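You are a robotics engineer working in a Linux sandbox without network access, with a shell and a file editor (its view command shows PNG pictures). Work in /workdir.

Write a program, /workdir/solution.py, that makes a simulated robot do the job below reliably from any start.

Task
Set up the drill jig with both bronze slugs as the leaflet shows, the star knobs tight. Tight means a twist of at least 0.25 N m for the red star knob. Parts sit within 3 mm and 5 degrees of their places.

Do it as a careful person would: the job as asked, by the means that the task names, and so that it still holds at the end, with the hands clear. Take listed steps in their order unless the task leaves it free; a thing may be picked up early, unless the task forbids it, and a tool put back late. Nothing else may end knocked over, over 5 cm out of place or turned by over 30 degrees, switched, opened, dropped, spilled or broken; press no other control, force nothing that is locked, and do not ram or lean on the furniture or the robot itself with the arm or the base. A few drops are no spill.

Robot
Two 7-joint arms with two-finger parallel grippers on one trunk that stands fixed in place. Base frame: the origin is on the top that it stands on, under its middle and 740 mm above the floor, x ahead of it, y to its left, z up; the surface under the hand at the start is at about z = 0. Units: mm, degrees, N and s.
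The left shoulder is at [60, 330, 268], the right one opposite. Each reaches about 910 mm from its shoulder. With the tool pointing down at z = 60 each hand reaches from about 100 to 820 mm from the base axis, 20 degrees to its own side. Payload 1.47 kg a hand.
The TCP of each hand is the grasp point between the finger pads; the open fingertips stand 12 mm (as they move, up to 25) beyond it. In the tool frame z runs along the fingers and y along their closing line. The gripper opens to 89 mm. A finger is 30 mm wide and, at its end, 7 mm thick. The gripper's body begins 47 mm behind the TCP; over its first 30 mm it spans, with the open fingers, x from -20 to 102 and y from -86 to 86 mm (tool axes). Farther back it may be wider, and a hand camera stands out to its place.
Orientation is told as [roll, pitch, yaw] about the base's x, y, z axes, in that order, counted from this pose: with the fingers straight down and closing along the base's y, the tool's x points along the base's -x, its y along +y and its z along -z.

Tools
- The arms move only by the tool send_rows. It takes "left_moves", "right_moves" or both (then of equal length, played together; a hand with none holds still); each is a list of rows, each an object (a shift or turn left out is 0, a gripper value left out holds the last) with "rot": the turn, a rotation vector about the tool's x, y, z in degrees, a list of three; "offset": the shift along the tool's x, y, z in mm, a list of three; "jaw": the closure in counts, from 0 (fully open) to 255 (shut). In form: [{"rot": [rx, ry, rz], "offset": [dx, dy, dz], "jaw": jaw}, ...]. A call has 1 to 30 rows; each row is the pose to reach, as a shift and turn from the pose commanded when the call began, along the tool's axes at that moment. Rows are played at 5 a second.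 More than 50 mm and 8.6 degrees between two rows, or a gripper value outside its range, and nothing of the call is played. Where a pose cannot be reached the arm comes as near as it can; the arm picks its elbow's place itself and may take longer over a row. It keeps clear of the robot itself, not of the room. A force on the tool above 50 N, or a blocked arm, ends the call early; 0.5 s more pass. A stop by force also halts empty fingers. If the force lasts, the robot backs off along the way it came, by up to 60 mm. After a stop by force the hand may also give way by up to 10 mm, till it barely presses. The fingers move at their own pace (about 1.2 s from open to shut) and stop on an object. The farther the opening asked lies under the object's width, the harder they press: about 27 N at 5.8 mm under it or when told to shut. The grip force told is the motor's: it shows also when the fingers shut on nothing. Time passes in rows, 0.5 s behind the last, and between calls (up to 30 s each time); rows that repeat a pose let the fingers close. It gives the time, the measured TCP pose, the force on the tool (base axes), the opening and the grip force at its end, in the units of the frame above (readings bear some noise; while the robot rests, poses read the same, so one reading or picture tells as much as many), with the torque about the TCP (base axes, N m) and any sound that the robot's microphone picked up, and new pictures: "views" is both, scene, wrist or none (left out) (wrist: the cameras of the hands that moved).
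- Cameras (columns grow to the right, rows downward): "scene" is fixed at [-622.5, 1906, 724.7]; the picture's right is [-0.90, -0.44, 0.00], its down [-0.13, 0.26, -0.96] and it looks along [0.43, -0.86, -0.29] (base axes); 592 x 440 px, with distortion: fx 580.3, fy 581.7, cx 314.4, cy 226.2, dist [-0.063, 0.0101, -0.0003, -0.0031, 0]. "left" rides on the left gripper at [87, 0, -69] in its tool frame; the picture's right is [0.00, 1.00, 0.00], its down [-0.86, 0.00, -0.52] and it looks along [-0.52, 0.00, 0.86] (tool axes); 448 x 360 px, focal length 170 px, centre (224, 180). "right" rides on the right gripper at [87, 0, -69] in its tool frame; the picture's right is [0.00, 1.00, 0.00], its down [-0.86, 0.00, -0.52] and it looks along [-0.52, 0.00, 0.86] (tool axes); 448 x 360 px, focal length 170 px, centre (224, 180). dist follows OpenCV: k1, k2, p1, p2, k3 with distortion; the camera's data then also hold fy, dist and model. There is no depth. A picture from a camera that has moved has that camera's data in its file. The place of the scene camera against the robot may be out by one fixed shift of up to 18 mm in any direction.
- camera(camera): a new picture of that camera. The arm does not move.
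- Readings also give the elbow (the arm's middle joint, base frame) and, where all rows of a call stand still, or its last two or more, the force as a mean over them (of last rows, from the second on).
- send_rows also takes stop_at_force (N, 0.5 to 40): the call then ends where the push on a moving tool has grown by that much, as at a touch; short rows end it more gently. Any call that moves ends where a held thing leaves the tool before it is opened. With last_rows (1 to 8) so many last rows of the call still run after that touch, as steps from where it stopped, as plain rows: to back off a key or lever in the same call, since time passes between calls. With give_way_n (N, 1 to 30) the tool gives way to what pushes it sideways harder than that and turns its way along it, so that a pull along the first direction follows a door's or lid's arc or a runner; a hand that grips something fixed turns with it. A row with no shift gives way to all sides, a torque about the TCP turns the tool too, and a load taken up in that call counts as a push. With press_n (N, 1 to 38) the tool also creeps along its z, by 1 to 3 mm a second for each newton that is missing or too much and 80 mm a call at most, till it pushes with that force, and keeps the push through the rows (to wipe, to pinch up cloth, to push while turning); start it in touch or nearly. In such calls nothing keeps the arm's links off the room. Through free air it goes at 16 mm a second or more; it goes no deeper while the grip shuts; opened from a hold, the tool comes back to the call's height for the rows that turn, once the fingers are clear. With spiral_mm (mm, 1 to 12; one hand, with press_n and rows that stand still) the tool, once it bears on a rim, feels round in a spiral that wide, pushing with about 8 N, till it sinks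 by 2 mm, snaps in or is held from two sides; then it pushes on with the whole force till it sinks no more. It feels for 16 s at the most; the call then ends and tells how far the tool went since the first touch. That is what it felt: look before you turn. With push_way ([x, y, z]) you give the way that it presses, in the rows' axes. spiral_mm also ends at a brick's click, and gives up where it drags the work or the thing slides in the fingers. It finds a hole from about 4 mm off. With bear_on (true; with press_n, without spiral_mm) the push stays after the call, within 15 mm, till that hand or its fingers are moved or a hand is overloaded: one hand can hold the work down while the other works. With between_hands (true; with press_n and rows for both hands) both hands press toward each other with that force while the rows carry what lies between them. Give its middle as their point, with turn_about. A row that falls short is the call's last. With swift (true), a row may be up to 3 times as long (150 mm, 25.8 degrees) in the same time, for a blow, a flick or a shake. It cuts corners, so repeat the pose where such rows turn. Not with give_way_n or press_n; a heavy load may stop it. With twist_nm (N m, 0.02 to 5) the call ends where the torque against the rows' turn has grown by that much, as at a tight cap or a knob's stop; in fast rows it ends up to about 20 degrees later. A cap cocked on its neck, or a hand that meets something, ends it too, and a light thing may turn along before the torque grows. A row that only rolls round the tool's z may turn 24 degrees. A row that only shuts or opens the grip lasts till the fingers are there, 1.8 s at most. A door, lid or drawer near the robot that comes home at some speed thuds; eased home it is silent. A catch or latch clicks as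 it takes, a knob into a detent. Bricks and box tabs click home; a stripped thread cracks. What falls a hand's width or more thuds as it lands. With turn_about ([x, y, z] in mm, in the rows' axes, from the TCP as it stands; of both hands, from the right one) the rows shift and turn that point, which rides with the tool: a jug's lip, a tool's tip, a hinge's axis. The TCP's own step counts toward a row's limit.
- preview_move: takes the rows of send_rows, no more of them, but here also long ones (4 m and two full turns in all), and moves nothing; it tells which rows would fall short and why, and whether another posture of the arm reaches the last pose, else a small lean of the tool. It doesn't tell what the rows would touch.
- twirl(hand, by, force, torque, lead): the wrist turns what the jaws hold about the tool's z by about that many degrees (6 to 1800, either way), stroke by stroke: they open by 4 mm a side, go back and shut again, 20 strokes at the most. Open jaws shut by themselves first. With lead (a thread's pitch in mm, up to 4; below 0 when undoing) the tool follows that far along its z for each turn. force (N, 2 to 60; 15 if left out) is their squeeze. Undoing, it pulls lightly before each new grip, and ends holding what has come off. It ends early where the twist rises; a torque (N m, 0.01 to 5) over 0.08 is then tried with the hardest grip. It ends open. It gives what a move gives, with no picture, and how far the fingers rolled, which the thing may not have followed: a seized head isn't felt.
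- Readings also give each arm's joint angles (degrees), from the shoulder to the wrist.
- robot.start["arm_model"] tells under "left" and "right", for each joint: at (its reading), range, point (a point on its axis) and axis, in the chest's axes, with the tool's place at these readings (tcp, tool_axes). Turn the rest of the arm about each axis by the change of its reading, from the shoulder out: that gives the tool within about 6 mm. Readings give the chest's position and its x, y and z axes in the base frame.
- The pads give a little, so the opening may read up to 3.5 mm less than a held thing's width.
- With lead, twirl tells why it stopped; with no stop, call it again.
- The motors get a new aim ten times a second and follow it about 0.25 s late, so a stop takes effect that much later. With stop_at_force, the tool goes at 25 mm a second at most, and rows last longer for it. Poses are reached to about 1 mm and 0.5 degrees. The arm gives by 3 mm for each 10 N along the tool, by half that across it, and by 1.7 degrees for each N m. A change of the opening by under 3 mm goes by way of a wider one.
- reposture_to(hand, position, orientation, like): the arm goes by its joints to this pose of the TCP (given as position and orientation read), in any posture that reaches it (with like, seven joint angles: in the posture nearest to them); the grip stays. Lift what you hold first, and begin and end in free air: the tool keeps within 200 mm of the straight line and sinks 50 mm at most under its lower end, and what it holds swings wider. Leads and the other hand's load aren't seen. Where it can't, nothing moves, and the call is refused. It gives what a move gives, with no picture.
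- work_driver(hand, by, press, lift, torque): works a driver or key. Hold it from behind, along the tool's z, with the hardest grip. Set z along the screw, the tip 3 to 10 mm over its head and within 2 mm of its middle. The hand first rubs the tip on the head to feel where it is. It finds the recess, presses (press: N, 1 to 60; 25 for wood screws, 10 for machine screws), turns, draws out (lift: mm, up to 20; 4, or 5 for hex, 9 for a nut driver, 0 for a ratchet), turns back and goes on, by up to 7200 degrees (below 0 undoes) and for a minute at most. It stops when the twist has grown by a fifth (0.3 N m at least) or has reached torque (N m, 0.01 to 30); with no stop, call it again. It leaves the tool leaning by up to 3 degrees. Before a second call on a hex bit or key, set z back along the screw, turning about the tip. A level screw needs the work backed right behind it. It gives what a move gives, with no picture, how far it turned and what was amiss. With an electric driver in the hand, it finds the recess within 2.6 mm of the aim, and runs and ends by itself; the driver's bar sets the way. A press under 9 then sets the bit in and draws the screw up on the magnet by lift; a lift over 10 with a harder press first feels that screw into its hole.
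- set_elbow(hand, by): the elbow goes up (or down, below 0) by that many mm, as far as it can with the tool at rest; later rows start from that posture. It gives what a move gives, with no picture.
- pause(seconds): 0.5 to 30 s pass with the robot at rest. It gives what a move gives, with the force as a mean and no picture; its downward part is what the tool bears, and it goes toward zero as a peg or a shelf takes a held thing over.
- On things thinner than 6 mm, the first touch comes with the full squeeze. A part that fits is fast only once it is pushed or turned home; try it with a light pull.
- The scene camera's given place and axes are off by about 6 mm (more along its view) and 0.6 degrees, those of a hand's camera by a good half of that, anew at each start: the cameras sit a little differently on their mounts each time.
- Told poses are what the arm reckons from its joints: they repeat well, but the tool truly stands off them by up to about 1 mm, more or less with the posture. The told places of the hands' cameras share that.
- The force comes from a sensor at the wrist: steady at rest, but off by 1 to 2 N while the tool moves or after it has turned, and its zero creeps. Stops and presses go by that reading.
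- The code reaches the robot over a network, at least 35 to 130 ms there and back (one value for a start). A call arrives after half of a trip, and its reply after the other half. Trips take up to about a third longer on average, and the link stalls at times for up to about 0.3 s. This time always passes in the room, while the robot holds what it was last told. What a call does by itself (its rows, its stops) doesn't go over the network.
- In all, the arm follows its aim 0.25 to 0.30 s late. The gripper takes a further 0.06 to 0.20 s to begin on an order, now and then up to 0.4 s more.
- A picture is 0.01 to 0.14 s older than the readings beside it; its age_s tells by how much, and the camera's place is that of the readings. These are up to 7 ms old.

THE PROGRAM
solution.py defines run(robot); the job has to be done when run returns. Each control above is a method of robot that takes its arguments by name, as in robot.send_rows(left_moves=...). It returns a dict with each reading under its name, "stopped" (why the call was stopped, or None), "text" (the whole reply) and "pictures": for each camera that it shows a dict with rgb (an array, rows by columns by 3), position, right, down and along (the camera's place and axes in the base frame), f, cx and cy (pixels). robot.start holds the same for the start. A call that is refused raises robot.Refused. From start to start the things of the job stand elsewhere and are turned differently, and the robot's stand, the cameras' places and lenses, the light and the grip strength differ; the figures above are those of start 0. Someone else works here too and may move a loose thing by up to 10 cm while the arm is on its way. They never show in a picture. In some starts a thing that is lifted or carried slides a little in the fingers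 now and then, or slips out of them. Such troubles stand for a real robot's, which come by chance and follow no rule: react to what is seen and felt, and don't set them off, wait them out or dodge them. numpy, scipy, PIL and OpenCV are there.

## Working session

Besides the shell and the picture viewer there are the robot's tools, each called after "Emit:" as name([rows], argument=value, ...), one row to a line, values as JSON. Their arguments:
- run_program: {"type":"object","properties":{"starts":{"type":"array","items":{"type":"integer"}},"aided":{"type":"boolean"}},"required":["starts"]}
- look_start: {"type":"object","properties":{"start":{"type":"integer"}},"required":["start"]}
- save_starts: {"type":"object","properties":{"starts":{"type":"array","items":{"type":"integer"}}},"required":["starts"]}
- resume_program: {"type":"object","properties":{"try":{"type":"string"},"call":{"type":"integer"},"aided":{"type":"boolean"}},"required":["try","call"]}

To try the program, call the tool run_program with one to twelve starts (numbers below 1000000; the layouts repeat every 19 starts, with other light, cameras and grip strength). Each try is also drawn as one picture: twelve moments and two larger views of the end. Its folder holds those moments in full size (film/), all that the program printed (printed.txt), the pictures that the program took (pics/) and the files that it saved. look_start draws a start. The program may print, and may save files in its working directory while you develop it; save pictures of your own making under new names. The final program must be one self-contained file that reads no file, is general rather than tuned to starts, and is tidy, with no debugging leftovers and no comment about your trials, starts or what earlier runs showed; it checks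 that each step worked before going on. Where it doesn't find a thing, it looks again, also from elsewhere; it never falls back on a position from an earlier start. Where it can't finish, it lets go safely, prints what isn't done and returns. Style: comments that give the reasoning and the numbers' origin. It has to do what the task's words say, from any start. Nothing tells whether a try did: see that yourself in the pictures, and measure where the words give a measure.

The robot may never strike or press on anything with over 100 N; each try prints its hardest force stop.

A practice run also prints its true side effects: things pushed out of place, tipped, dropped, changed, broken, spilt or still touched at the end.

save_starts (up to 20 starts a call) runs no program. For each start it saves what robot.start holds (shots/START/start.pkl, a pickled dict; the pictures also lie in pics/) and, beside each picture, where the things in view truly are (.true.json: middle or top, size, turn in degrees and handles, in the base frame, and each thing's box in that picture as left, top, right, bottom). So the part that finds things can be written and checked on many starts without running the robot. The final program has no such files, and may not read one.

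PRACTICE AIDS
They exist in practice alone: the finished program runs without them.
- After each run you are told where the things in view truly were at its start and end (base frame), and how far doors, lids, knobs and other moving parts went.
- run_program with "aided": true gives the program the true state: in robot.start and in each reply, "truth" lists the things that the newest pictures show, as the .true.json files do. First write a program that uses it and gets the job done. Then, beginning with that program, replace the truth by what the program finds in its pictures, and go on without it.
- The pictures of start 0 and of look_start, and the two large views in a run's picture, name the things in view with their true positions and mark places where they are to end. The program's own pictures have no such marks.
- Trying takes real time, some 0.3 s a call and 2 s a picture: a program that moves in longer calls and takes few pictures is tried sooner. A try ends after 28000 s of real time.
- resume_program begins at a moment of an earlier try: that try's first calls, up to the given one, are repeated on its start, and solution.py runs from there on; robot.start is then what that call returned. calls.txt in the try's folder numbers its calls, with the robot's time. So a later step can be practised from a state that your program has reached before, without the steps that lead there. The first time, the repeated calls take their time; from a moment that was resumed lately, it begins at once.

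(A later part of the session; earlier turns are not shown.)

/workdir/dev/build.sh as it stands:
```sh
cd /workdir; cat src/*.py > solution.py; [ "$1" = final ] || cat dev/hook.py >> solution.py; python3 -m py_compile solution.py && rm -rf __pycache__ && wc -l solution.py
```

Emit:
run_program(starts=[100,101,102,103,104,105,106,107,108,109,110,111])

```text
start 100: the program ran to its end; ended at 47 s after 25 calls; force stops 0; side effects: none; picture: runs/023_start100/film.png
truly, at the start (base frame, mm): white seat ring middle [222.0, 72.0, 19.0], turned -162.0 degrees; bronze slug middle [241.0, 287.0, 26.0], turned -156.0 degrees; rest pillar middle [303.0, 5.0, 39.0], turned -116.0 degrees; blue jig leaf middle [541.0, 287.0, 13.0], turned 111.0 degrees; black drill guide middle [110.0, 110.0, 11.0], turned -42.0 degrees; thick washer middle [255.0, 205.0, 18.0], turned -90.0 degrees; white seat ring middle [442.0, -136.0, 19.0], turned 177.0 degrees; bronze slug middle [376.0, -214.0, 26.0], turned 55.0 degrees; rest pillar middle [148.0, 27.0, 31.0], turned 82.0 degrees; blue jig leaf middle [253.0, -318.0, 14.0], turned 98.0 degrees; black drill guide middle [312.0, 120.0, 19.0], turned -49.0 degrees; thick washer middle [255.0, -145.0, 18.0], turned -90.0 degrees; red star knob middle [146.0, 233.0, 12.0], turned 42.0 degrees; red star knob middle [439.0, -303.0, 20.0], turned 135.0 degrees; jig base middle [410.0, 30.0, 51.0], turned -90.0 degrees; jig kit board middle [370.0, 30.0, 10.0], turned -90.0 degrees
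truly, at the end (base frame, mm): white seat ring middle [222.0, 72.0, 19.0], turned -162.0 degrees; bronze slug middle [241.0, 287.0, 26.0], turned -156.0 degrees; rest pillar middle [303.0, 5.0, 39.0], turned -116.0 degrees; blue jig leaf middle [541.0, 287.0, 13.0], turned 111.0 degrees; black drill guide middle [110.0, 110.0, 11.0], turned -42.0 degrees; thick washer middle [255.0, 205.0, 18.0], turned -90.0 degrees; white seat ring middle [442.0, -136.0, 19.0], turned 177.0 degrees; bronze slug middle [376.0, -214.0, 26.0], turned 55.0 degrees; rest pillar middle [148.0, 27.0, 31.0], turned 82.0 degrees; blue jig leaf middle [253.0, -318.0, 14.0], turned 98.0 degrees; black drill guide middle [312.0, 120.0, 19.0], turned -49.0 degrees; thick washer middle [255.0, -145.0, 18.0], turned -90.0 degrees; red star knob middle [146.0, 233.0, 12.0], turned 42.0 degrees; red star knob middle [439.0, -303.0, 20.0], turned 135.0 degrees; blue t-shirt middle [549.0, 567.0, 50.0], its own corners (two of the hem, then the upper outer ends) [[506.0, 468.0, 6.0], [524.0, 500.0, 5.0], [589.0, 470.0, 35.0], [574.0, 470.0, 8.0]], the middle of its top edge [570.0, 626.0, 82.0], 13% lying open; laundry tub middle [555.0, 570.0, 45.0], turned -180.0 degrees
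truly, parts that move: brown mailer left back ear turns from 90 (shut) to 0 (open) degrees: 0 at the start, 0 to 0 on the way, 0 at the end; brown mailer left outer wall turns from 90 (shut) to 0 (open) degrees: 0 at the start, 0 to 0 on the way, 0 at the end
A view was left out: no clear way was found.
A view was left out: no clear way was found.
A view was left out: no clear way was found.
A view was left out: no clear way was found.
Giving up: no clear way was found.
Not done: 2 x rest pillar, 2 x seat ring, 2 x slug, 2 x jig leaf, 2 x drill guide, 2 x washer, 2 x star knob

start 101: the program ran to its end; ended at 1150 s after 453 calls; force stops 0; side effects: none; picture: runs/023_start101/film.png
truly, at the start (base frame, mm): white seat ring middle [213.0, 15.0, 19.0], turned 55.0 degrees; bronze slug middle [296.0, 50.0, 26.0], turned 154.0 degrees; rest pillar middle [277.0, 100.0, 39.0], turned -117.0 degrees; blue jig leaf middle [476.0, 274.0, 20.0], turned 136.0 degrees; black drill guide middle [361.0, 380.0, 19.0], turned 36.0 degrees; thick washer middle [255.0, 205.0, 18.0], turned -90.0 degrees; white seat ring middle [254.0, -78.0, 19.0], turned -65.0 degrees; bronze slug middle [396.0, -311.0, 26.0], turned 177.0 degrees; rest pillar middle [382.0, -166.0, 39.0], turned 17.0 degrees; blue jig leaf middle [502.0, -239.0, 17.0], turned -112.0 degrees; black drill guide middle [231.0, -298.0, 19.0], turned 6.0 degrees; thick washer middle [255.0, -145.0, 18.0], turned -90.0 degrees; red star knob middle [215.0, 323.0, 20.0], turned 88.0 degrees; red star knob middle [340.0, -282.0, 20.0], turned -70.0 degrees; jig base middle [410.0, 30.0, 51.0], turned -90.0 degrees; jig kit board middle [370.0, 30.0, 10.0], turned -90.0 degrees
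truly, at the end (base frame, mm): white seat ring middle [376.0, 80.0, 27.0], turned 20.0 degrees; bronze slug middle [376.0, 79.0, 46.0], turned 127.0 degrees; rest pillar middle [454.0, 80.0, 48.0], turned -179.0 degrees; blue jig leaf middle [413.0, 80.0, 70.0], turned -89.0 degrees; black drill guide middle [376.0, 80.0, 76.0], turned -12.0 degrees; thick washer middle [418.0, 79.0, 78.0], turned -90.0 degrees; white seat ring middle [376.0, -20.0, 27.0], turned -90.0 degrees; bronze slug middle [377.0, -20.0, 46.0], turned -151.0 degrees; rest pillar middle [454.0, -20.0, 48.0], turned 11.0 degrees; blue jig leaf middle [413.0, -21.0, 70.0], turned -90.0 degrees; black drill guide middle [376.0, -21.0, 76.0], turned 36.0 degrees; thick washer middle [418.0, -20.0, 78.0], turned -60.0 degrees; red star knob middle [418.0, 80.0, 92.0], turned 64.0 degrees; red star knob middle [418.0, -20.0, 92.0], turned -88.0 degrees
The rest pillar at the right station is set.
The rest pillar at the left station is set.
The seat ring at the right station is set.
The seat ring at the left station is set.
The slug at the right station is set.
The slug at the left station is set.
Setback: the jig leaf slipped out of the fingers.
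The jig leaf at the right station is set.
The jig leaf at the left station is set.
The drill guide at the right station is set.
Setback: the drill guide slipped out of the fingers.
Setback: the drill guide is not seen where it was.
The drill guide at the left station is set.
The washer at the left station is set.
The washer at the right station is set.
The star knob at the right station is set.
The star knob at the left station is set.
The jig is set up and both star knobs are tight.

start 102: the program ran to its end; ended at 1224 s after 491 calls; force stops 0; side effects: none; picture: runs/023_start102/film.png
truly, at the start (base frame, mm): white seat ring middle [370.0, 346.0, 19.0], turned 127.0 degrees; bronze slug middle [150.0, 260.0, 18.0], turned 102.0 degrees; rest pillar middle [331.0, -103.0, 39.0], turned 22.0 degrees; blue jig leaf middle [391.0, 224.0, 18.0], turned -17.0 degrees; black drill guide middle [169.0, -11.0, 11.0], turned -92.0 degrees; thick washer middle [255.0, 205.0, 18.0], turned -90.0 degrees; white seat ring middle [245.0, -298.0, 19.0], turned -9.0 degrees; bronze slug middle [420.0, -297.0, 26.0], turned -19.0 degrees; rest pillar middle [319.0, 90.0, 39.0], turned -156.0 degrees; blue jig leaf middle [422.0, -203.0, 14.0], turned -170.0 degrees; black drill guide middle [511.0, -12.0, 19.0], turned 69.0 degrees; thick washer middle [255.0, -145.0, 18.0], turned -90.0 degrees; red star knob middle [239.0, 325.0, 20.0], turned 38.0 degrees; red star knob middle [292.0, 2.0, 20.0], turned 57.0 degrees; jig base middle [410.0, 30.0, 51.0], turned -90.0 degrees; jig kit board middle [370.0, 30.0, 10.0], turned -90.0 degrees
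truly, at the end (base frame, mm): white seat ring middle [376.0, 80.0, 27.0], turned 86.0 degrees; bronze slug middle [376.0, 80.0, 46.0], turned 153.0 degrees; rest pillar middle [454.0, -20.0, 48.0], turned 4.0 degrees; blue jig leaf middle [414.0, 80.0, 70.0], turned -90.0 degrees; black drill guide middle [377.0, -19.0, 76.0], turned -112.0 degrees; thick washer middle [418.0, 80.0, 78.0], turned -145.0 degrees; white seat ring middle [376.0, -20.0, 27.0], turned 35.0 degrees; bronze slug middle [376.0, -19.0, 46.0], turned 18.0 degrees; rest pillar middle [454.0, 80.0, 48.0], turned 167.0 degrees; blue jig leaf middle [413.0, -20.0, 70.0], turned -91.0 degrees; black drill guide middle [376.0, 80.0, 76.0], turned 85.0 degrees; thick washer middle [418.0, -20.0, 78.0], turned -106.0 degrees; red star knob middle [418.0, 80.0, 92.0], turned -53.0 degrees; red star knob middle [418.0, -20.0, 92.0], turned 62.0 degrees
truly, parts that move: brown mailer left outer wall turns from 90 (shut) to 0 (open) degrees: 0 at the start, 0 to 0 on the way, 0 at the end; brown mailer back wall turns from 90 (shut) to 0 (open) degrees: -0 at the start, -0 to -0 on the way, -0 at the end; brown mailer lid turns from 90 (shut) to 0 (open) degrees: -0 at the start, -0 to -0 on the way, -0 at the end; brown mailer left wall top turns from 90 (shut) to 0 (open) degrees: 0 at the start, 0 to 0 on the way, 0 at the end; brown mailer tuck flap turns from 90 (shut) to 0 (open) degrees: -0 at the start, -0 to -0 on the way, -0 at the end
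The rest pillar at the right station is set.
The rest pillar at the left station is set.
The seat ring at the left station is set.
The seat ring at the right station is set.
The slug at the left station is set.
The slug at the right station is set.
The jig leaf at the right station is set.
The jig leaf at the left station is set.
The drill guide at the right station is set.
The drill guide at the left station is set.
Setback: the washer slipped out of the fingers.
Setback: the washer is not seen where it was.
The washer at the left station is set.
The washer at the right station is set.
The star knob at the right station is set.
Setback: the star knob slipped out of the fingers.
The star knob at the left station is set.
The jig is set up and both star knobs are tight.

start 103: the program ran to its end; ended at 1342 s after 530 calls; force stops 0; side effects: none; picture: runs/023_start103/film.png
truly, at the start (base frame, mm): white seat ring middle [97.0, -117.0, 11.0], turned 170.0 degrees; bronze slug middle [246.0, 236.0, 26.0], turned -118.0 degrees; rest pillar middle [165.0, -125.0, 39.0], turned 21.0 degrees; blue jig leaf middle [416.0, 233.0, 18.0], turned -37.0 degrees; black drill guide middle [389.0, 102.0, 19.0], turned 113.0 degrees; thick washer middle [205.0, 105.0, 18.0], turned -90.0 degrees; white seat ring middle [253.0, -184.0, 19.0], turned 37.0 degrees; bronze slug middle [255.0, -81.0, 26.0], turned -141.0 degrees; rest pillar middle [176.0, -65.0, 39.0], turned -156.0 degrees; blue jig leaf middle [296.0, -414.0, 14.0], turned -157.0 degrees; black drill guide middle [262.0, -25.0, 19.0], turned 64.0 degrees; thick washer middle [205.0, -245.0, 18.0], turned -90.0 degrees; red star knob middle [69.0, 65.0, 12.0], turned -53.0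 degrees; drill jig leaflet middle [588.0, -70.0, 133.0], turned -90.0 degrees; jig base middle [360.0, -70.0, 51.0], turned -90.0 degrees; address label middle [214.0, -570.0, 75.0], turned -90.0 degrees
truly, at the end (base frame, mm): white seat ring middle [326.0, -120.0, 27.0], turned -133.0 degrees; bronze slug middle [326.0, -19.0, 46.0], turned -163.0 degrees; rest pillar middle [404.0, -120.0, 48.0], turned -17.0 degrees; blue jig leaf middle [364.0, -20.0, 70.0], turned -90.0 degrees; black drill guide middle [326.0, -119.0, 76.0], turned 96.0 degrees; thick washer middle [368.0, -20.0, 78.0], turned -135.0 degrees; white seat ring middle [326.0, -19.0, 27.0], turned 57.0 degrees; bronze slug middle [327.0, -120.0, 46.0], turned -140.0 degrees; rest pillar middle [404.0, -20.0, 48.0], turned 148.0 degrees; blue jig leaf middle [363.0, -120.0, 70.0], turned -90.0 degrees; black drill guide middle [327.0, -20.0, 76.0], turned 62.0 degrees; thick washer middle [368.0, -120.0, 78.0], turned -73.0 degrees; red star knob middle [368.0, -20.0, 92.0], turned -119.0 degrees; red star knob middle [368.0, -120.0, 92.0], turned -133.0 degrees
truly, parts that move: brown mailer left front ear turns from 90 (shut) to 0 (open) degrees: -0 at the start, -0 to -0 on the way, -0 at the end; brown mailer left inner wall turns from 90 (shut) to 0 (open) degrees: 0 at the start, 0 to 0 on the way, 0 at the end; brown mailer left back ear turns from 90 (shut) to 0 (open) degrees: 0 at the start, 0 to 0 on the way, 0 at the end; brown mailer left outer wall turns from 90 (shut) to 0 (open) degrees: 0 at the start, 0 to 0 on the way, 0 at the end; brown mailer left wall top turns from 90 (shut) to 0 (open) degrees: 0 at the start, 0 to 0 on the way, 0 at the end
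Setback: the rest pillar slipped out of the fingers.
Setback: the rest pillar slipped out of the fingers.
The rest pillar at the right station is set.
The rest pillar at the left station is set.
The seat ring at the right station is set.
The seat ring at the left station is set.
The slug at the right station is set.
The slug at the left station is set.
Setback: the jig leaf slipped out of the fingers.
Setback: the jig leaf is not seen where it was.
The jig leaf at the right station is set.
The jig leaf at the left station is set.
The drill guide at the left station is set.
The drill guide at the right station is set.
The washer at the left station is set.
The washer at the right station is set.
The star knob at the right station is set.
The star knob at the left station is set.
The jig is set up and both star knobs are tight.

start 104: the program ran to its end; ended at 1219 s after 468 calls; force stops 0; side effects: none; picture: runs/023_start104/film.png
truly, at the start (base frame, mm): white seat ring middle [412.0, 189.0, 19.0], turned -66.0 degrees; bronze slug middle [514.0, 278.0, 26.0], turned -87.0 degrees; rest pillar middle [427.0, 383.0, 39.0], turned -50.0 degrees; blue jig leaf middle [203.0, 317.0, 12.0], turned -178.0 degrees; black drill guide middle [278.0, 339.0, 19.0], turned 142.0 degrees; thick washer middle [255.0, 205.0, 18.0], turned -90.0 degrees; white seat ring middle [357.0, -322.0, 19.0], turned 39.0 degrees; bronze slug middle [235.0, -45.0, 26.0], turned -45.0 degrees; rest pillar middle [513.0, 143.0, 39.0], turned 151.0 degrees; blue jig leaf middle [238.0, 46.0, 14.0], turned -154.0 degrees; black drill guide middle [436.0, -259.0, 19.0], turned -138.0 degrees; thick washer middle [255.0, -145.0, 18.0], turned -90.0 degrees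; red star knob middle [212.0, 139.0, 20.0], turned -9.0 degrees; jig base middle [410.0, 30.0, 51.0], turned -90.0 degrees; drill jig leaflet middle [638.0, 30.0, 133.0], turned -90.0 degrees; jig kit board middle [370.0, 30.0, 10.0], turned -90.0 degrees
truly, at the end (base frame, mm): white seat ring middle [376.0, 79.0, 27.0], turned -67.0 degrees; bronze slug middle [376.0, 79.0, 46.0], turned -119.0 degrees; rest pillar middle [454.0, 80.0, 48.0], turned -132.0 degrees; blue jig leaf middle [413.0, -20.0, 70.0], turned -90.0 degrees; black drill guide middle [376.0, 80.0, 76.0], turned 114.0 degrees; thick washer middle [418.0, 80.0, 78.0], turned -91.0 degrees; white seat ring middle [376.0, -20.0, 27.0], turned 72.0 degrees; bronze slug middle [376.0, -20.0, 46.0], turned -5.0 degrees; rest pillar middle [454.0, -20.0, 48.0], turned 72.0 degrees; blue jig leaf middle [413.0, 80.0, 70.0], turned -90.0 degrees; black drill guide middle [376.0, -20.0, 76.0], turned -125.0 degrees; thick washer middle [418.0, -20.0, 78.0], turned -105.0 degrees; red star knob middle [418.0, 80.0, 92.0], turned -61.0 degrees; red star knob middle [418.0, -20.0, 92.0], turned -57.0 degrees
truly, parts that move: brown mailer left lid wing turns from 90 (shut) to 0 (open) degrees: 0 at the start, 0 to 0 on the way, 0 at the end; brown mailer front wall turns from 90 (shut) to 0 (open) degrees: 0 at the start, 0 to 0 on the way, 0 at the end; brown mailer left front ear turns from 90 (shut) to 0 (open) degrees: -0 at the start, -0 to -0 on the way, -0 at the end; brown mailer left outer wall turns from 90 (shut) to 0 (open) degrees: 0 at the start, 0 to 0 on the way, 0 at the end; brown mailer lid turns from 90 (shut) to 0 (open) degrees: -0 at the start, -0 to -0 on the way, -0 at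 the end; brown mailer tuck flap turns from 90 (shut) to 0 (open) degrees: -0 at the start, -0 to -0 on the way, -0 at the end
Setback: the rest pillar slipped out of the fingers.
The rest pillar at the left station is set.
The rest pillar at the right station is set.
The seat ring at the left station is set.
The seat ring at the right station is set.
The slug at the left station is set.
The slug at the right station is set.
The jig leaf at the right station is set.
The jig leaf at the left station is set.
The drill guide at the right station is set.
The drill guide at the left station is set.
The washer at the left station is set.
The washer at the right station is set.
The star knob at the right station is set.
The star knob at the left station is set.
The jig is set up and both star knobs are tight.

start 105: the program ran to its end; ended at 1201 s after 490 calls; force stops 0; side effects: none; picture: runs/023_start105/film.png
truly, at the start (base frame, mm): white seat ring middle [284.0, 40.0, 19.0], turned -3.0 degrees; bronze slug middle [176.0, -40.0, 15.0], turned -85.0 degrees; rest pillar middle [205.0, 123.0, 31.0], turned -1.0 degrees; blue jig leaf middle [449.0, 344.0, 18.0], turned 17.0 degrees; black drill guide middle [575.0, 298.0, 11.0], turned 90.0 degrees; thick washer middle [255.0, 205.0, 18.0], turned -90.0 degrees; white seat ring middle [272.0, -34.0, 19.0], turned -15.0 degrees; bronze slug middle [377.0, -305.0, 26.0], turned -165.0 degrees; rest pillar middle [140.0, -154.0, 31.0], turned -28.0 degrees; blue jig leaf middle [402.0, -158.0, 14.0], turned 135.0 degrees; black drill guide middle [497.0, -121.0, 19.0], turned -71.0 degrees; thick washer middle [255.0, -145.0, 18.0], turned -90.0 degrees; red star knob middle [325.0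, 246.0, 20.0], turned -145.0 degrees; red star knob middle [256.0, -304.0, 20.0], turned -156.0 degrees; jig base middle [410.0, 30.0, 51.0], turned -90.0 degrees; drill jig leaflet middle [638.0, 30.0, 133.0], turned -90.0 degrees
truly, at the end (base frame, mm): white seat ring middle [376.0, 80.0, 27.0], turned 14.0 degrees; bronze slug middle [376.0, -21.0, 46.0], turned 69.0 degrees; rest pillar middle [454.0, 80.0, 48.0], turned -66.0 degrees; blue jig leaf middle [412.0, 80.0, 70.0], turned -90.0 degrees; black drill guide middle [375.0, 80.0, 76.0], turned 170.0 degrees; thick washer middle [417.0, 80.0, 78.0], turned -89.0 degrees; white seat ring middle [376.0, -20.0, 27.0], turned 14.0 degrees; bronze slug middle [376.0, 80.0, 46.0], turned -145.0 degrees; rest pillar middle [454.0, -20.0, 48.0], turned 43.0 degrees; blue jig leaf middle [412.0, -19.0, 70.0], turned -90.0 degrees; black drill guide middle [376.0, -19.0, 76.0], turned -78.0 degrees; thick washer middle [418.0, -20.0, 78.0], turned -61.0 degrees; red star knob middle [418.0, 80.0, 92.0], turned 166.0 degrees; red star knob middle [418.0, -20.0, 92.0], turned -143.0 degrees
truly, parts that move: brown mailer left back ear turns from 90 (shut) to 0 (open) degrees: 0 at the start, 0 to 0 on the way, 0 at the end; brown mailer lid turns from 90 (shut) to 0 (open) degrees: -0 at the start, -0 to -0 on the way, -0 at the end; brown mailer left outer wall turns from 90 (shut) to 0 (open) degrees: 0 at the start, 0 to 0 on the way, 0 at the end; brown mailer left inner wall turns from 90 (shut) to 0 (open) degrees: 0 at the start, 0 to 0 on the way, 0 at the end
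The rest pillar at the left station is set.
The rest pillar at the right station is set.
The seat ring at the left station is set.
The seat ring at the right station is set.
The slug at the right station is set.
The slug at the left station is set.
The jig leaf at the left station is set.
The jig leaf at the right station is set.
The drill guide at the right station is set.
The drill guide at the left station is set.
The washer at the left station is set.
The washer at the right station is set.
The star knob at the left station is set.
The star knob at the right station is set.
The jig is set up and both star knobs are tight.

start 106: the program ran to its end; ended at 47 s after 26 calls; force stops 0; side effects: none; picture: runs/023_start106/film.png
truly, at the start (base frame, mm): white seat ring middle [498.0, 85.0, 19.0], turned 153.0 degrees; bronze slug middle [276.0, 31.0, 26.0], turned -39.0 degrees; blue jig leaf middle [362.0, 269.0, 14.0], turned -79.0 degrees; black drill guide middle [405.0, 113.0, 19.0], turned 57.0 degrees; thick washer middle [255.0, 105.0, 18.0], turned -90.0 degrees; white seat ring middle [412.0, -232.0, 19.0], turned 3.0 degrees; bronze slug middle [162.0, 3.0, 18.0], turned -31.0 degrees; rest pillar middle [244.0, -32.0, 39.0], turned -132.0 degrees; blue jig leaf middle [377.0, -413.0, 14.0], turned 98.0 degrees; black drill guide middle [145.0, -108.0, 11.0], turned -130.0 degrees; thick washer middle [255.0, -245.0, 18.0], turned -90.0 degrees; red star knob middle [153.0, 93.0, 12.0], turned 149.0 degrees; red star knob middle [197.0, -404.0, 14.0], turned -33.0 degrees; jig base middle [410.0, -70.0, 51.0], turned -90.0 degrees; jig kit board middle [370.0, -70.0, 10.0], turned -90.0 degrees; drill jig leaflet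 middle [638.0, -70.0, 133.0], turned -90.0 degrees
truly, at the end (base frame, mm): white seat ring middle [498.0, 85.0, 19.0], turned 153.0 degrees; bronze slug middle [276.0, 31.0, 26.0], turned -39.0 degrees; blue jig leaf middle [362.0, 269.0, 14.0], turned -79.0 degrees; black drill guide middle [405.0, 113.0, 19.0], turned 57.0 degrees; thick washer middle [255.0, 105.0, 18.0], turned -90.0 degrees; white seat ring middle [412.0, -232.0, 19.0], turned 3.0 degrees; bronze slug middle [162.0, 3.0, 18.0], turned -31.0 degrees; rest pillar middle [244.0, -32.0, 39.0], turned -132.0 degrees; blue jig leaf middle [377.0, -413.0, 14.0], turned 98.0 degrees; black drill guide middle [145.0, -108.0, 11.0], turned -130.0 degrees; thick washer middle [255.0, -245.0, 18.0], turned -90.0 degrees; red star knob middle [153.0, 93.0, 12.0], turned 149.0 degrees; red star knob middle [197.0, -404.0, 14.0], turned -33.0 degrees; blue t-shirt middle [549.0, 467.0, 50.0], its own corners (two of the hem, then the upper outer ends) [[506.0, 368.0, 6.0], [524.0, 400.0, 5.0], [589.0, 370.0, 35.0], [574.0, 370.0, 8.0]], the middle of its top edge [570.0, 526.0, 82.0], 13% lying open; laundry tub middle [555.0, 470.0, 45.0], turned -180.0 degrees
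A view was left out: no clear way was found.
A view was left out: no clear way was found.
A view was left out: no clear way was found.
A view was left out: no clear way was found.
Giving up: no clear way was found.
Not done: 2 x rest pillar, 2 x seat ring, 2 x slug, 2 x jig leaf, 2 x drill guide, 2 x washer, 2 x star knob

start 107: the program ran to its end; ended at 1272 s after 509 calls; force stops 0; side effects: none; picture: runs/023_start107/film.png
truly, at the start (base frame, mm): white seat ring middle [146.0, 238.0, 16.0], turned 119.0 degrees; bronze slug middle [190.0, 101.0, 26.0], turned -68.0 degrees; rest pillar middle [235.0, -7.0, 39.0], turned 35.0 degrees; blue jig leaf middle [308.0, 224.0, 14.0], turned -90.0 degrees; black drill guide middle [174.0, 180.0, 19.0], turned 134.0 degrees; thick washer middle [205.0, 255.0, 18.0], turned -90.0 degrees; white seat ring middle [413.0, -243.0, 19.0], turned 53.0 degrees; bronze slug middle [277.0, -270.0, 26.0], turned 47.0 degrees; rest pillar middle [511.0, -170.0, 9.0], turned -89.0 degrees; blue jig leaf middle [106.0, -115.0, 6.0], turned -123.0 degrees; black drill guide middle [243.0, 76.0, 19.0], turned 40.0 degrees; thick washer middle [205.0, -95.0, 18.0], turned -90.0 degrees; red star knob middle [231.0, 174.0, 20.0], turned 69.0 degrees; red star knob middle [390.0, -83.0, 20.0], turned 104.0 degrees; drill jig leaflet middle [588.0, 80.0, 133.0], turned -90.0 degrees; jig base middle [360.0, 80.0, 51.0], turned -90.0 degrees
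truly, at the end (base frame, mm): white seat ring middle [326.0, 30.0, 27.0], turned -171.0 degrees; bronze slug middle [326.0, 130.0, 46.0], turned -114.0 degrees; rest pillar middle [404.0, 30.0, 48.0], turned -11.0 degrees; blue jig leaf middle [362.0, 131.0, 70.0], turned -92.0 degrees; black drill guide middle [325.0, 132.0, 76.0], turned 103.0 degrees; thick washer middle [368.0, 131.0, 78.0], turned -134.0 degrees; white seat ring middle [326.0, 130.0, 27.0], turned 73.0 degrees; bronze slug middle [327.0, 30.0, 46.0], turned 93.0 degrees; rest pillar middle [404.0, 130.0, 48.0], turned 110.0 degrees; blue jig leaf middle [364.0, 30.0, 70.0], turned -90.0 degrees; black drill guide middle [327.0, 30.0, 76.0], turned 15.0 degrees; thick washer middle [368.0, 30.0, 78.0], turned -120.0 degrees; red star knob middle [368.0, 130.0, 92.0], turned 17.0 degrees; red star knob middle [368.0, 30.0, 92.0], turned 61.0 degrees
truly, parts that move: brown mailer left lid wing turns from 90 (shut) to 0 (open) degrees: 0 at the start, 0 to 0 on the way, 0 at the end; brown mailer back wall turns from 90 (shut) to 0 (open) degrees: -0 at the start, -0 to -0 on the way, -0 at the end; brown mailer front wall turns from 90 (shut) to 0 (open) degrees: 0 at the start, 0 to 0 on the way, 0 at the end; brown mailer left front ear turns from 90 (shut) to 0 (open) degrees: -0 at the start, -0 to -0 on the way, -0 at the end; brown mailer lid turns from 90 (shut) to 0 (open) degrees: -0 at the start, -0 to -0 on the way, -0 at the end; brown mailer tuck flap turns from 90 (shut) to 0 (open) degrees: -0 at the start, -0 to -0 on the way, -0 at the end; brown mailer left back ear turns from 90 (shut) to 0 (open) degrees: 0 at the start, 0 to 0 on the way, 0 at the end
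The rest pillar at the right station is set.
The rest pillar at the left station is set.
The seat ring at the right station is set.
The seat ring at the left station is set.
The slug at the left station is set.
The slug at the right station is set.
The jig leaf at the right station is set.
The jig leaf at the left station is set.
The drill guide at the left station is set.
The drill guide at the right station is set.
The washer at the left station is set.
The washer at the right station is set.
The star knob at the left station is set.
The star knob at the right station is set.
The jig is set up and both star knobs are tight.

start 108: the program ran to its end; ended at 1270 s after 502 calls; force stops 0; side effects: none; picture: runs/023_start108/film.png
truly, at the start (base frame, mm): white seat ring middle [158.0, 154.0, 11.0], turned 100.0 degrees; bronze slug middle [233.0, -24.0, 26.0], turned 105.0 degrees; rest pillar middle [395.0, -95.0, 39.0], turned 60.0 degrees; blue jig leaf middle [511.0, 320.0, 16.0], turned 142.0 degrees; black drill guide middle [248.0, 57.0, 19.0], turned 110.0 degrees; thick washer middle [255.0, 205.0, 18.0], turned -90.0 degrees; white seat ring middle [429.0, -317.0, 19.0], turned 31.0 degrees; bronze slug middle [292.0, 132.0, 26.0], turned -9.0 degrees; rest pillar middle [409.0, 161.0, 39.0], turned -145.0 degrees; blue jig leaf middle [221.0, -303.0, 14.0], turned -81.0 degrees; black drill guide middle [200.0, -172.0, 11.0], turned -174.0 degrees; thick washer middle [255.0, -145.0, 18.0], turned -90.0 degrees; red star knob middle [293.0, -25.0, 20.0], turned -12.0 degrees; red star knob middle [194.0, -83.0, 14.0], turned 142.0 degrees; jig base middle [410.0, 30.0, 51.0], turned -90.0 degrees; drill jig leaflet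 middle [638.0, 30.0, 133.0], turned -90.0 degrees
truly, at the end (base frame, mm): white seat ring middle [376.0, 81.0, 27.0], turned 49.0 degrees; bronze slug middle [377.0, -20.0, 46.0], turned 87.0 degrees; rest pillar middle [454.0, -20.0, 48.0], turned 38.0 degrees; blue jig leaf middle [413.0, 80.0, 70.0], turned -90.0 degrees; black drill guide middle [376.0, 80.0, 76.0], turned 128.0 degrees; white seat ring middle [377.0, -20.0, 27.0], turned 61.0 degrees; bronze slug middle [376.0, 81.0, 46.0], turned -39.0 degrees; rest pillar middle [454.0, 81.0, 48.0], turned 168.0 degrees; blue jig leaf middle [413.0, -20.0, 70.0], turned -90.0 degrees; black drill guide middle [376.0, -20.0, 76.0], turned 116.0 degrees; thick washer middle [418.0, -20.0, 78.0], turned -61.0 degrees; red star knob middle [418.0, -20.0, 92.0], turned 32.0 degrees; red star knob middle [418.0, 80.0, 92.0], turned 169.0 degrees
truly, parts that move: brown mailer left back ear turns from 90 (shut) to 0 (open) degrees: 0 at the start, 0 to 0 on the way, 0 at the end; brown mailer front wall turns from 90 (shut) to 0 (open) degrees: 0 at the start, 0 to 0 on the way, 0 at the end; brown mailer left outer wall turns from 90 (shut) to 0 (open) degrees: 0 at the start, 0 to 0 on the way, 0 at the end; brown mailer back wall turns from 90 (shut) to 0 (open) degrees: -0 at the start, -0 to -0 on the way, -0 at the end; brown mailer left lid wing turns from 90 (shut) to 0 (open) degrees: 0 at the start, 0 to 0 on the way, 0 at the end
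The rest pillar at the left station is set.
The rest pillar at the right station is set.
The seat ring at the left station is set.
The seat ring at the right station is set.
The slug at the left station is set.
The slug at the right station is set.
The jig leaf at the left station is set.
The jig leaf at the right station is set.
Setback: the drill guide slipped out of the fingers.
Setback: the drill guide slipped out of the fingers.
Setback: the drill guide is not seen where it was.
The drill guide at the right station is set.
The drill guide at the left station is set.
The washer at the left station is set.
The washer at the right station is set.
The star knob at the right station is set.
The star knob at the left station is set.
The jig is set up and both star knobs are tight.

start 109: the program ran to its end; ended at 1048 s after 406 calls; force stops 0; side effects: none; picture: runs/023_start109/film.png
truly, at the start (base frame, mm): white seat ring middle [359.0, 304.0, 19.0], turned -124.0 degrees; bronze slug middle [240.0, -15.0, 26.0], turned 79.0 degrees; rest pillar middle [307.0, 1.0, 39.0], turned 145.0 degrees; blue jig leaf middle [262.0, 278.0, 14.0], turned -176.0 degrees; black drill guide middle [82.0, 115.0, 11.0], turned -47.0 degrees; thick washer middle [255.0, 155.0, 18.0], turned -90.0 degrees; white seat ring middle [233.0, -287.0, 19.0], turned -17.0 degrees; bronze slug middle [128.0, -54.0, 18.0], turned -126.0 degrees; rest pillar middle [171.0, -134.0, 31.0], turned -22.0 degrees; blue jig leaf middle [389.0, -333.0, 18.0], turned -166.0 degrees; black drill guide middle [182.0, 43.0, 11.0], turned 12.0 degrees; thick washer middle [255.0, -195.0, 18.0], turned -90.0 degrees; red star knob middle [440.0, 125.0, 20.0], turned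 58.0 degrees; red star knob middle [128.0, -192.0, 12.0], turned -162.0 degrees; jig base middle [410.0, -20.0, 51.0], turned -90.0 degrees; jig kit board middle [370.0, -20.0, 10.0], turned -90.0 degrees
truly, at the end (base frame, mm): white seat ring middle [376.0, 30.0, 27.0], turned -156.0 degrees; bronze slug middle [376.0, 31.0, 46.0], turned 104.0 degrees; rest pillar middle [454.0, 30.0, 48.0], turned -171.0 degrees; blue jig leaf middle [413.0, 30.0, 70.0], turned -90.0 degrees; black drill guide middle [376.0, 29.0, 76.0], turned -91.0 degrees; thick washer middle [418.0, 30.0, 78.0], turned -135.0 degrees; white seat ring middle [376.0, -70.0, 27.0], turned 22.0 degrees; bronze slug middle [377.0, -70.0, 46.0], turned -102.0 degrees; rest pillar middle [454.0, -70.0, 48.0], turned 44.0 degrees; blue jig leaf middle [413.0, -69.0, 70.0], turned -90.0 degrees; black drill guide middle [376.0, -70.0, 76.0], turned -15.0 degrees; red star knob middle [418.0, 30.0, 92.0], turned 4.0 degrees; red star knob middle [418.0, -70.0, 92.0], turned 79.0 degrees
truly, parts that move: brown mailer left back ear turns from 90 (shut) to 0 (open) degrees: 0 at the start, 0 to 0 on the way, 0 at the end; brown mailer left outer wall turns from 90 (shut) to 0 (open) degrees: 0 at the start, 0 to 0 on the way, 0 at the end; brown mailer left wall top turns from 90 (shut) to 0 (open) degrees: 0 at the start, 0 to 0 on the way, 0 at the end; brown mailer left lid wing turns from 90 (shut) to 0 (open) degrees: 0 at the start, 0 to 0 on the way, 0 at the end; brown mailer left front ear turns from 90 (shut) to 0 (open) degrees: -0 at the start, -0 to -0 on the way, -0 at the end; brown mailer front wall turns from 90 (shut) to 0 (open) degrees: 0 at the start, 0 to 0 on the way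, 0 at the end
The rest pillar at the right station is set.
The rest pillar at the left station is set.
The seat ring at the left station is set.
The seat ring at the right station is set.
The slug at the right station is set.
The slug at the left station is set.
The jig leaf at the right station is set.
The jig leaf at the left station is set.
The drill guide at the left station is set.
The drill guide at the right station is set.
The washer at the left station is set.
The washer at the right station is set.
The star knob at the left station is set.
The star knob at the right station is set.
The jig is set up and both star knobs are tight.

start 110: the program ran to its end; ended at 1297 s after 534 calls; force stops 0; side effects: none; picture: runs/023_start110/film.png
truly, at the start (base frame, mm): white seat ring middle [226.0, -46.0, 19.0], turned -175.0 degrees; bronze slug middle [370.0, -218.0, 26.0], turned -48.0 degrees; rest pillar middle [486.0, -72.0, 39.0], turned -101.0 degrees; blue jig leaf middle [397.0, -133.0, 21.0], turned -95.0 degrees; black drill guide middle [416.0, -75.0, 19.0], turned 108.0 degrees; thick washer middle [255.0, -195.0, 18.0], turned -90.0 degrees; white seat ring middle [321.0, -699.0, 19.0], turned -35.0 degrees; bronze slug middle [224.0, -440.0, 26.0], turned -43.0 degrees; rest pillar middle [476.0, -556.0, 39.0], turned -75.0 degrees; blue jig leaf middle [155.0, -630.0, 6.0], turned -154.0 degrees; black drill guide middle [522.0, -657.0, 19.0], turned 107.0 degrees; thick washer middle [255.0, -545.0, 18.0], turned -90.0 degrees; red star knob middle [261.0, -327.0, 20.0], turned -53.0 degrees; address label middle [264.0, -870.0, 75.0], turned -90.0 degrees; blue t-shirt middle [549.0, 167.0, 50.0], its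 own corners (two of the hem, then the upper outer ends) [[506.0, 68.0, 6.0], [525.0, 100.0, 5.0], [589.0, 70.0, 35.0], [574.0, 70.0, 8.0]], the middle of its top edge [571.0, 226.0, 82.0], 13% lying open; label feeder middle [301.0, -870.0, 38.0], turned -90.0 degrees
truly, at the end (base frame, mm): white seat ring middle [377.0, -319.0, 27.0], turned 125.0 degrees; bronze slug middle [377.0, -319.0, 46.0], turned -69.0 degrees; rest pillar middle [454.0, -320.0, 48.0], turned -127.0 degrees; blue jig leaf middle [414.0, -319.0, 70.0], turned -91.0 degrees; black drill guide middle [376.0, -319.0, 76.0], turned -170.0 degrees; thick washer middle [418.0, -319.0, 78.0], turned -120.0 degrees; white seat ring middle [377.0, -420.0, 27.0], turned 10.0 degrees; bronze slug middle [377.0, -420.0, 46.0], turned 6.0 degrees; rest pillar middle [454.0, -420.0, 48.0], turned -61.0 degrees; blue jig leaf middle [413.0, -420.0, 70.0], turned -90.0 degrees; black drill guide middle [376.0, -421.0, 76.0], turned 120.0 degrees; thick washer middle [418.0, -420.0, 78.0], turned -58.0 degrees; red star knob middle [418.0, -320.0, 92.0], turned 77.0 degrees; red star knob middle [418.0, -420.0, 92.0], turned -178.0 degrees
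truly, parts that move: brown mailer left inner wall turns from 90 (shut) to 0 (open) degrees: 0 at the start, 0 to 0 on the way, 0 at the end; brown mailer left lid wing turns from 90 (shut) to 0 (open) degrees: 0 at the start, 0 to 0 on the way, 0 at the end
The rest pillar at the left station is set.
The rest pillar at the right station is set.
The seat ring at the left station is set.
The seat ring at the right station is set.
The slug at the right station is set.
The slug at the left station is set.
The jig leaf at the right station is set.
A view was left out: the pose is out of reach.
The jig leaf at the left station is set.
The drill guide at the right station is set.
Setback: the drill guide is not seen where it was.
The drill guide at the left station is set.
The washer at the right station is set.
The washer at the left station is set.
The star knob at the left station is set.
The star knob at the right station is set.
The jig is set up and both star knobs are tight.

start 111: the program ran to its end; ended at 1146 s after 458 calls; force stops 0; side effects: none; picture: runs/023_start111/film.png
truly, at the start (base frame, mm): white seat ring middle [466.0, 247.0, 19.0], turned -133.0 degrees; bronze slug middle [385.0, 232.0, 26.0], turned -168.0 degrees; rest pillar middle [451.0, 113.0, 39.0], turned 121.0 degrees; blue jig leaf middle [281.0, 23.0, 14.0], turned 144.0 degrees; black drill guide middle [273.0, 222.0, 19.0], turned 48.0 degrees; thick washer middle [255.0, 105.0, 18.0], turned -90.0 degrees; white seat ring middle [367.0, -237.0, 19.0], turned -60.0 degrees; bronze slug middle [242.0, -410.0, 26.0], turned -48.0 degrees; rest pillar middle [322.0, -315.0, 40.0], turned 105.0 degrees; blue jig leaf middle [215.0, -127.0, 14.0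], turned -136.0 degrees; black drill guide middle [503.0, -53.0, 19.0], turned -89.0 degrees; thick washer middle [255.0, -245.0, 18.0], turned -90.0 degrees; red star knob middle [135.0, 225.0, 12.0], turned -159.0 degrees; red star knob middle [350.0, -404.0, 20.0], turned -171.0 degrees; jig base middle [410.0, -70.0, 51.0], turned -90.0 degrees; drill jig leaflet middle [638.0, -70.0, 133.0], turned -90.0 degrees
truly, at the end (base frame, mm): white seat ring middle [376.0, -20.0, 27.0], turned -150.0 degrees; bronze slug middle [377.0, -20.0, 46.0], turned -178.0 degrees; rest pillar middle [454.0, -20.0, 48.0], turned 92.0 degrees; blue jig leaf middle [414.0, -20.0, 70.0], turned -90.0 degrees; black drill guide middle [376.0, -121.0, 76.0], turned 27.0 degrees; thick washer middle [418.0, -21.0, 78.0], turned -90.0 degrees; white seat ring middle [376.0, -120.0, 27.0], turned -25.0 degrees; bronze slug middle [377.0, -120.0, 46.0], turned -119.0 degrees; rest pillar middle [454.0, -120.0, 48.0], turned 116.0 degrees; blue jig leaf middle [413.0, -121.0, 70.0], turned -90.0 degrees; black drill guide middle [377.0, -20.0, 76.0], turned -73.0 degrees; thick washer middle [418.0, -120.0, 78.0], turned -76.0 degrees; red star knob middle [418.0, -20.0, 92.0], turned -117.0 degrees; red star knob middle [418.0, -120.0, 92.0], turned 166.0 degrees
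truly, parts that move: brown mailer left wall top turns from 90 (shut) to 0 (open) degrees: 0 at the start, 0 to 0 on the way, 0 at the end; brown mailer left inner wall turns from 90 (shut) to 0 (open) degrees: 0 at the start, 0 to 0 on the way, 0 at the end; brown mailer left back ear turns from 90 (shut) to 0 (open) degrees: 0 at the start, 0 to 0 on the way, 0 at the end; brown mailer left outer wall turns from 90 (shut) to 0 (open) degrees: 0 at the start, 0 to 0 on the way, 0 at the end
The rest pillar at the right station is set.
The rest pillar at the left station is set.
The seat ring at the left station is set.
The seat ring at the right station is set.
The slug at the right station is set.
The slug at the left station is set.
The jig leaf at the left station is set.
The jig leaf at the right station is set.
The drill guide at the left station is set.
The drill guide at the right station is set.
The washer at the left station is set.
The washer at the right station is set.
The star knob at the right station is set.
The star knob at the left station is set.
The jig is set up and both star knobs are tight.
```

```bash
cd /workdir; cat runs/023_start100/calls.txt | cut -c1-260; ls runs/023_start100 runs/023_start100/pics; echo; cat runs/023_start106/calls.txt | cut -c1-260
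```

```text
1 2.6 s reposture_to
2 4.1 s reposture_to
3 5.8 s reposture_to
4 7.4 s reposture_to
5 9.1 s reposture_to
6 11.2 s reposture_to
7 13.5 s reposture_to
8 15.1 s send_rows
9 17.7 s reposture_to
10 18.5 s send_rows
11 21.2 s reposture_to
12 22.0 s send_rows
13 24.6 s reposture_to
14 25.4 s send_rows
15 29.7 s reposture_to
16 30.6 s send_rows
17 31.8 s reposture_to
18 32.6 s send_rows
19 34.0 s reposture_to
20 34.8 s send_rows
21 36.4 s reposture_to
22 37.2 s send_rows
23 38.5 s reposture_to
24 39.3 s send_rows
25 46.9 s send_rows
runs/023_start100:
calls.txt
film
film.png
pics
printed.txt
solution.py

runs/023_start100/pics:
000_left.json
000_left.png
000_right.json
000_right.png
000_scene.json
000_scene.png
010_left.json
010_left.png
013_left.json
013_left.png
015_left.json
015_left.png
018_left.json
018_left.png
021_left.json
021_left.png
023_left.json
023_left.png
025_left.json
025_left.png
028_left.json
028_left.png
030_left.json
030_left.png

1 1.7 s reposture_to
2 3.3 s reposture_to
3 5.0 s reposture_to
4 6.7 s reposture_to
5 8.9 s reposture_to
6 10.6 s reposture_to
7 11.6 s reposture_to
8 13.1 s reposture_to
9 14.1 s reposture_to
10 15.0 s send_rows
11 17.6 s reposture_to
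12 18.4 s send_rows
13 21.1 s reposture_to
14 22.0 s send_rows
15 24.6 s reposture_to
16 25.5 s send_rows
17 28.7 s reposture_to
18 30.6 s reposture_to
19 31.5 s send_rows
20 32.7 s reposture_to
21 33.6 s send_rows
22 35.0 s reposture_to
23 35.8 s send_rows
24 37.4 s reposture_to
25 38.2 s send_rows
26 46.7 s send_rows
```

View /workdir/runs/023_start100/film.png

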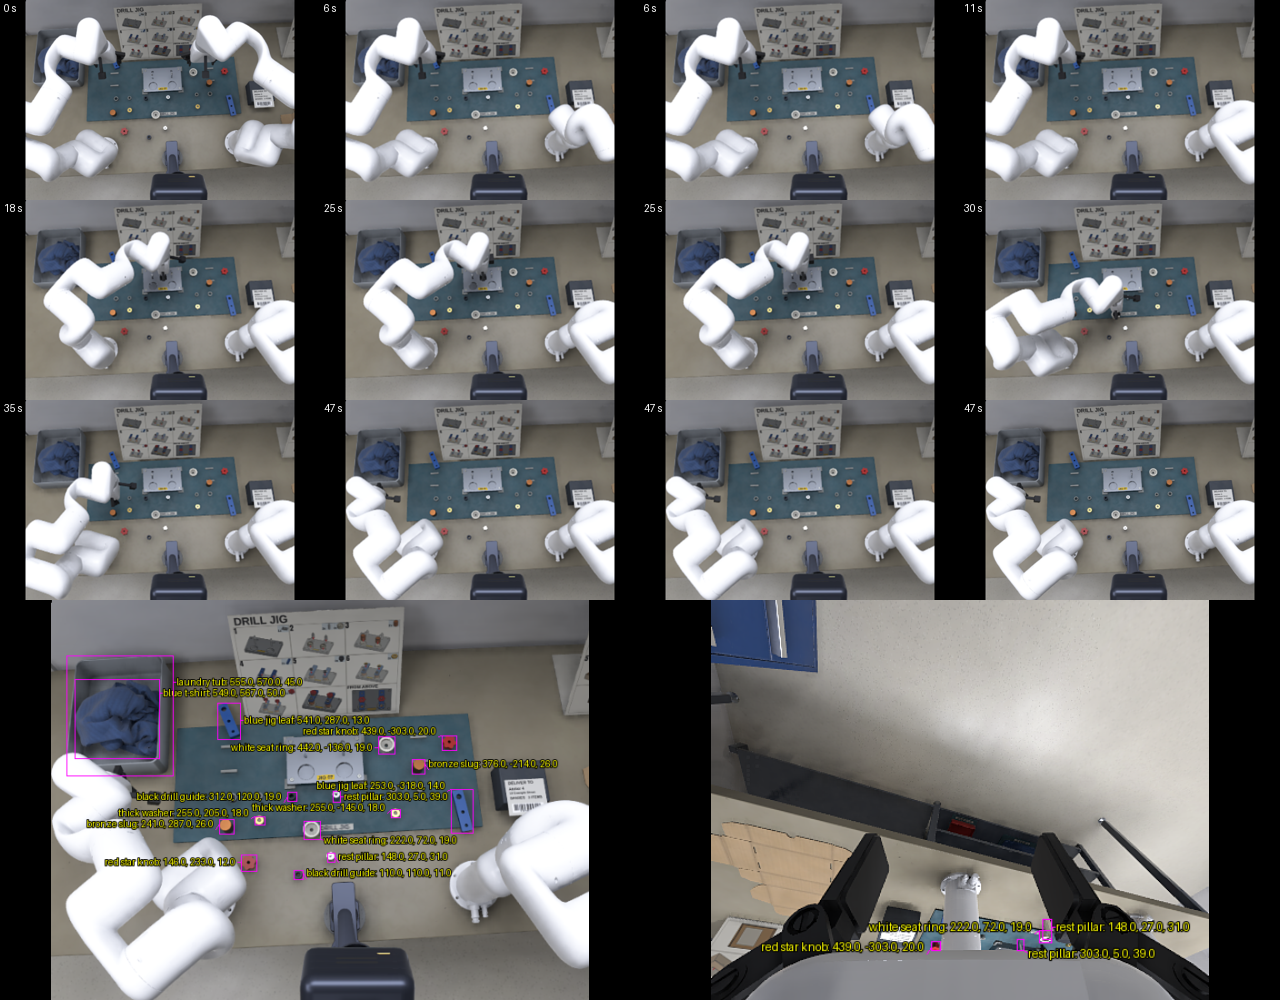

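Emit:
save_starts(starts=[100,106])

```text
shots/100: start.pkl, pics/000_scene.true.json, pics/000_right.true.json, pics/000_left.true.json
shots/106: start.pkl, pics/000_scene.true.json, pics/000_right.true.json, pics/000_left.true.json
```

```bash
cd /workdir; bash dev/build.sh
```

```text
1985 solution.py
```

Emit:
run_program(starts=[100,106], aided=true)

```text
start 100: the program ran to its end; ended at 49 s after 25 calls; force stops 0; side effects: none; picture: runs/025_start100/film.png
truly, at the start (base frame, mm): white seat ring middle [222.0, 72.0, 19.0], turned -162.0 degrees; bronze slug middle [241.0, 287.0, 26.0], turned -156.0 degrees; rest pillar middle [303.0, 5.0, 39.0], turned -116.0 degrees; blue jig leaf middle [541.0, 287.0, 13.0], turned 111.0 degrees; black drill guide middle [110.0, 110.0, 11.0], turned -42.0 degrees; thick washer middle [255.0, 205.0, 18.0], turned -90.0 degrees; white seat ring middle [442.0, -136.0, 19.0], turned 177.0 degrees; bronze slug middle [376.0, -214.0, 26.0], turned 55.0 degrees; rest pillar middle [148.0, 27.0, 31.0], turned 82.0 degrees; blue jig leaf middle [253.0, -318.0, 14.0], turned 98.0 degrees; black drill guide middle [312.0, 120.0, 19.0], turned -49.0 degrees; thick washer middle [255.0, -145.0, 18.0], turned -90.0 degrees; red star knob middle [146.0, 233.0, 12.0], turned 42.0 degrees; red star knob middle [439.0, -303.0, 20.0], turned 135.0 degrees; jig base middle [410.0, 30.0, 51.0], turned -90.0 degrees; jig kit board middle [370.0, 30.0, 10.0], turned -90.0 degrees
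truly, at the end (base frame, mm): white seat ring middle [222.0, 72.0, 19.0], turned -162.0 degrees; bronze slug middle [241.0, 287.0, 26.0], turned -156.0 degrees; rest pillar middle [303.0, 5.0, 39.0], turned -116.0 degrees; blue jig leaf middle [541.0, 287.0, 13.0], turned 111.0 degrees; black drill guide middle [110.0, 110.0, 11.0], turned -42.0 degrees; thick washer middle [255.0, 205.0, 18.0], turned -90.0 degrees; white seat ring middle [442.0, -136.0, 19.0], turned 177.0 degrees; bronze slug middle [376.0, -214.0, 26.0], turned 55.0 degrees; rest pillar middle [148.0, 27.0, 31.0], turned 82.0 degrees; blue jig leaf middle [253.0, -318.0, 14.0], turned 98.0 degrees; black drill guide middle [312.0, 120.0, 19.0], turned -49.0 degrees; thick washer middle [255.0, -145.0, 18.0], turned -90.0 degrees; red star knob middle [146.0, 233.0, 12.0], turned 42.0 degrees; red star knob middle [439.0, -303.0, 20.0], turned 135.0 degrees; blue t-shirt middle [549.0, 567.0, 50.0], its own corners (two of the hem, then the upper outer ends) [[506.0, 468.0, 6.0], [524.0, 500.0, 5.0], [589.0, 470.0, 35.0], [574.0, 470.0, 8.0]], the middle of its top edge [570.0, 626.0, 82.0], 13% lying open; laundry tub middle [555.0, 570.0, 45.0], turned -180.0 degrees
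truly, parts that move: brown mailer left back ear turns from 90 (shut) to 0 (open) degrees: 0 at the start, 0 to 0 on the way, 0 at the end; brown mailer left outer wall turns from 90 (shut) to 0 (open) degrees: 0 at the start, 0 to 0 on the way, 0 at the end
[24] A view was left out: no clear way was found.
[24] A view was left out: no clear way was found.
[24] A view was left out: no clear way was found.
[24] A view was left out: no clear way was found.
[24] Giving up: no clear way was found.
[25] Not done: 2 x rest pillar, 2 x seat ring, 2 x slug, 2 x jig leaf, 2 x drill guide, 2 x washer, 2 x star knob

start 106: the program ran to its end; ended at 48 s after 26 calls; force stops 0; side effects: none; picture: runs/025_start106/film.png
truly, at the start (base frame, mm): white seat ring middle [498.0, 85.0, 19.0], turned 153.0 degrees; bronze slug middle [276.0, 31.0, 26.0], turned -39.0 degrees; blue jig leaf middle [362.0, 269.0, 14.0], turned -79.0 degrees; black drill guide middle [405.0, 113.0, 19.0], turned 57.0 degrees; thick washer middle [255.0, 105.0, 18.0], turned -90.0 degrees; white seat ring middle [412.0, -232.0, 19.0], turned 3.0 degrees; bronze slug middle [162.0, 3.0, 18.0], turned -31.0 degrees; rest pillar middle [244.0, -32.0, 39.0], turned -132.0 degrees; blue jig leaf middle [377.0, -413.0, 14.0], turned 98.0 degrees; black drill guide middle [145.0, -108.0, 11.0], turned -130.0 degrees; thick washer middle [255.0, -245.0, 18.0], turned -90.0 degrees; red star knob middle [153.0, 93.0, 12.0], turned 149.0 degrees; red star knob middle [197.0, -404.0, 14.0], turned -33.0 degrees; jig base middle [410.0, -70.0, 51.0], turned -90.0 degrees; jig kit board middle [370.0, -70.0, 10.0], turned -90.0 degrees; drill jig leaflet middle [638.0, -70.0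, 133.0], turned -90.0 degrees
truly, at the end (base frame, mm): white seat ring middle [498.0, 85.0, 19.0], turned 153.0 degrees; bronze slug middle [276.0, 31.0, 26.0], turned -39.0 degrees; blue jig leaf middle [362.0, 269.0, 14.0], turned -79.0 degrees; black drill guide middle [405.0, 113.0, 19.0], turned 57.0 degrees; thick washer middle [255.0, 105.0, 18.0], turned -90.0 degrees; white seat ring middle [412.0, -232.0, 19.0], turned 3.0 degrees; bronze slug middle [162.0, 3.0, 18.0], turned -31.0 degrees; rest pillar middle [244.0, -32.0, 39.0], turned -132.0 degrees; blue jig leaf middle [377.0, -413.0, 14.0], turned 98.0 degrees; black drill guide middle [145.0, -108.0, 11.0], turned -130.0 degrees; thick washer middle [255.0, -245.0, 18.0], turned -90.0 degrees; red star knob middle [153.0, 93.0, 12.0], turned 149.0 degrees; red star knob middle [197.0, -404.0, 14.0], turned -33.0 degrees; blue t-shirt middle [549.0, 467.0, 50.0], its own corners (two of the hem, then the upper outer ends) [[506.0, 368.0, 6.0], [524.0, 400.0, 5.0], [589.0, 370.0, 35.0], [574.0, 370.0, 8.0]], the middle of its top edge [570.0, 526.0, 82.0], 13% lying open; laundry tub middle [555.0, 470.0, 45.0], turned -180.0 degrees
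[25] A view was left out: no clear way was found.
[25] A view was left out: no clear way was found.
[25] A view was left out: no clear way was found.
[25] A view was left out: no clear way was found.
[25] Giving up: no clear way was found.
[26] Not done: 2 x rest pillar, 2 x seat ring, 2 x slug, 2 x jig leaf, 2 x drill guide, 2 x washer, 2 x star knob
```

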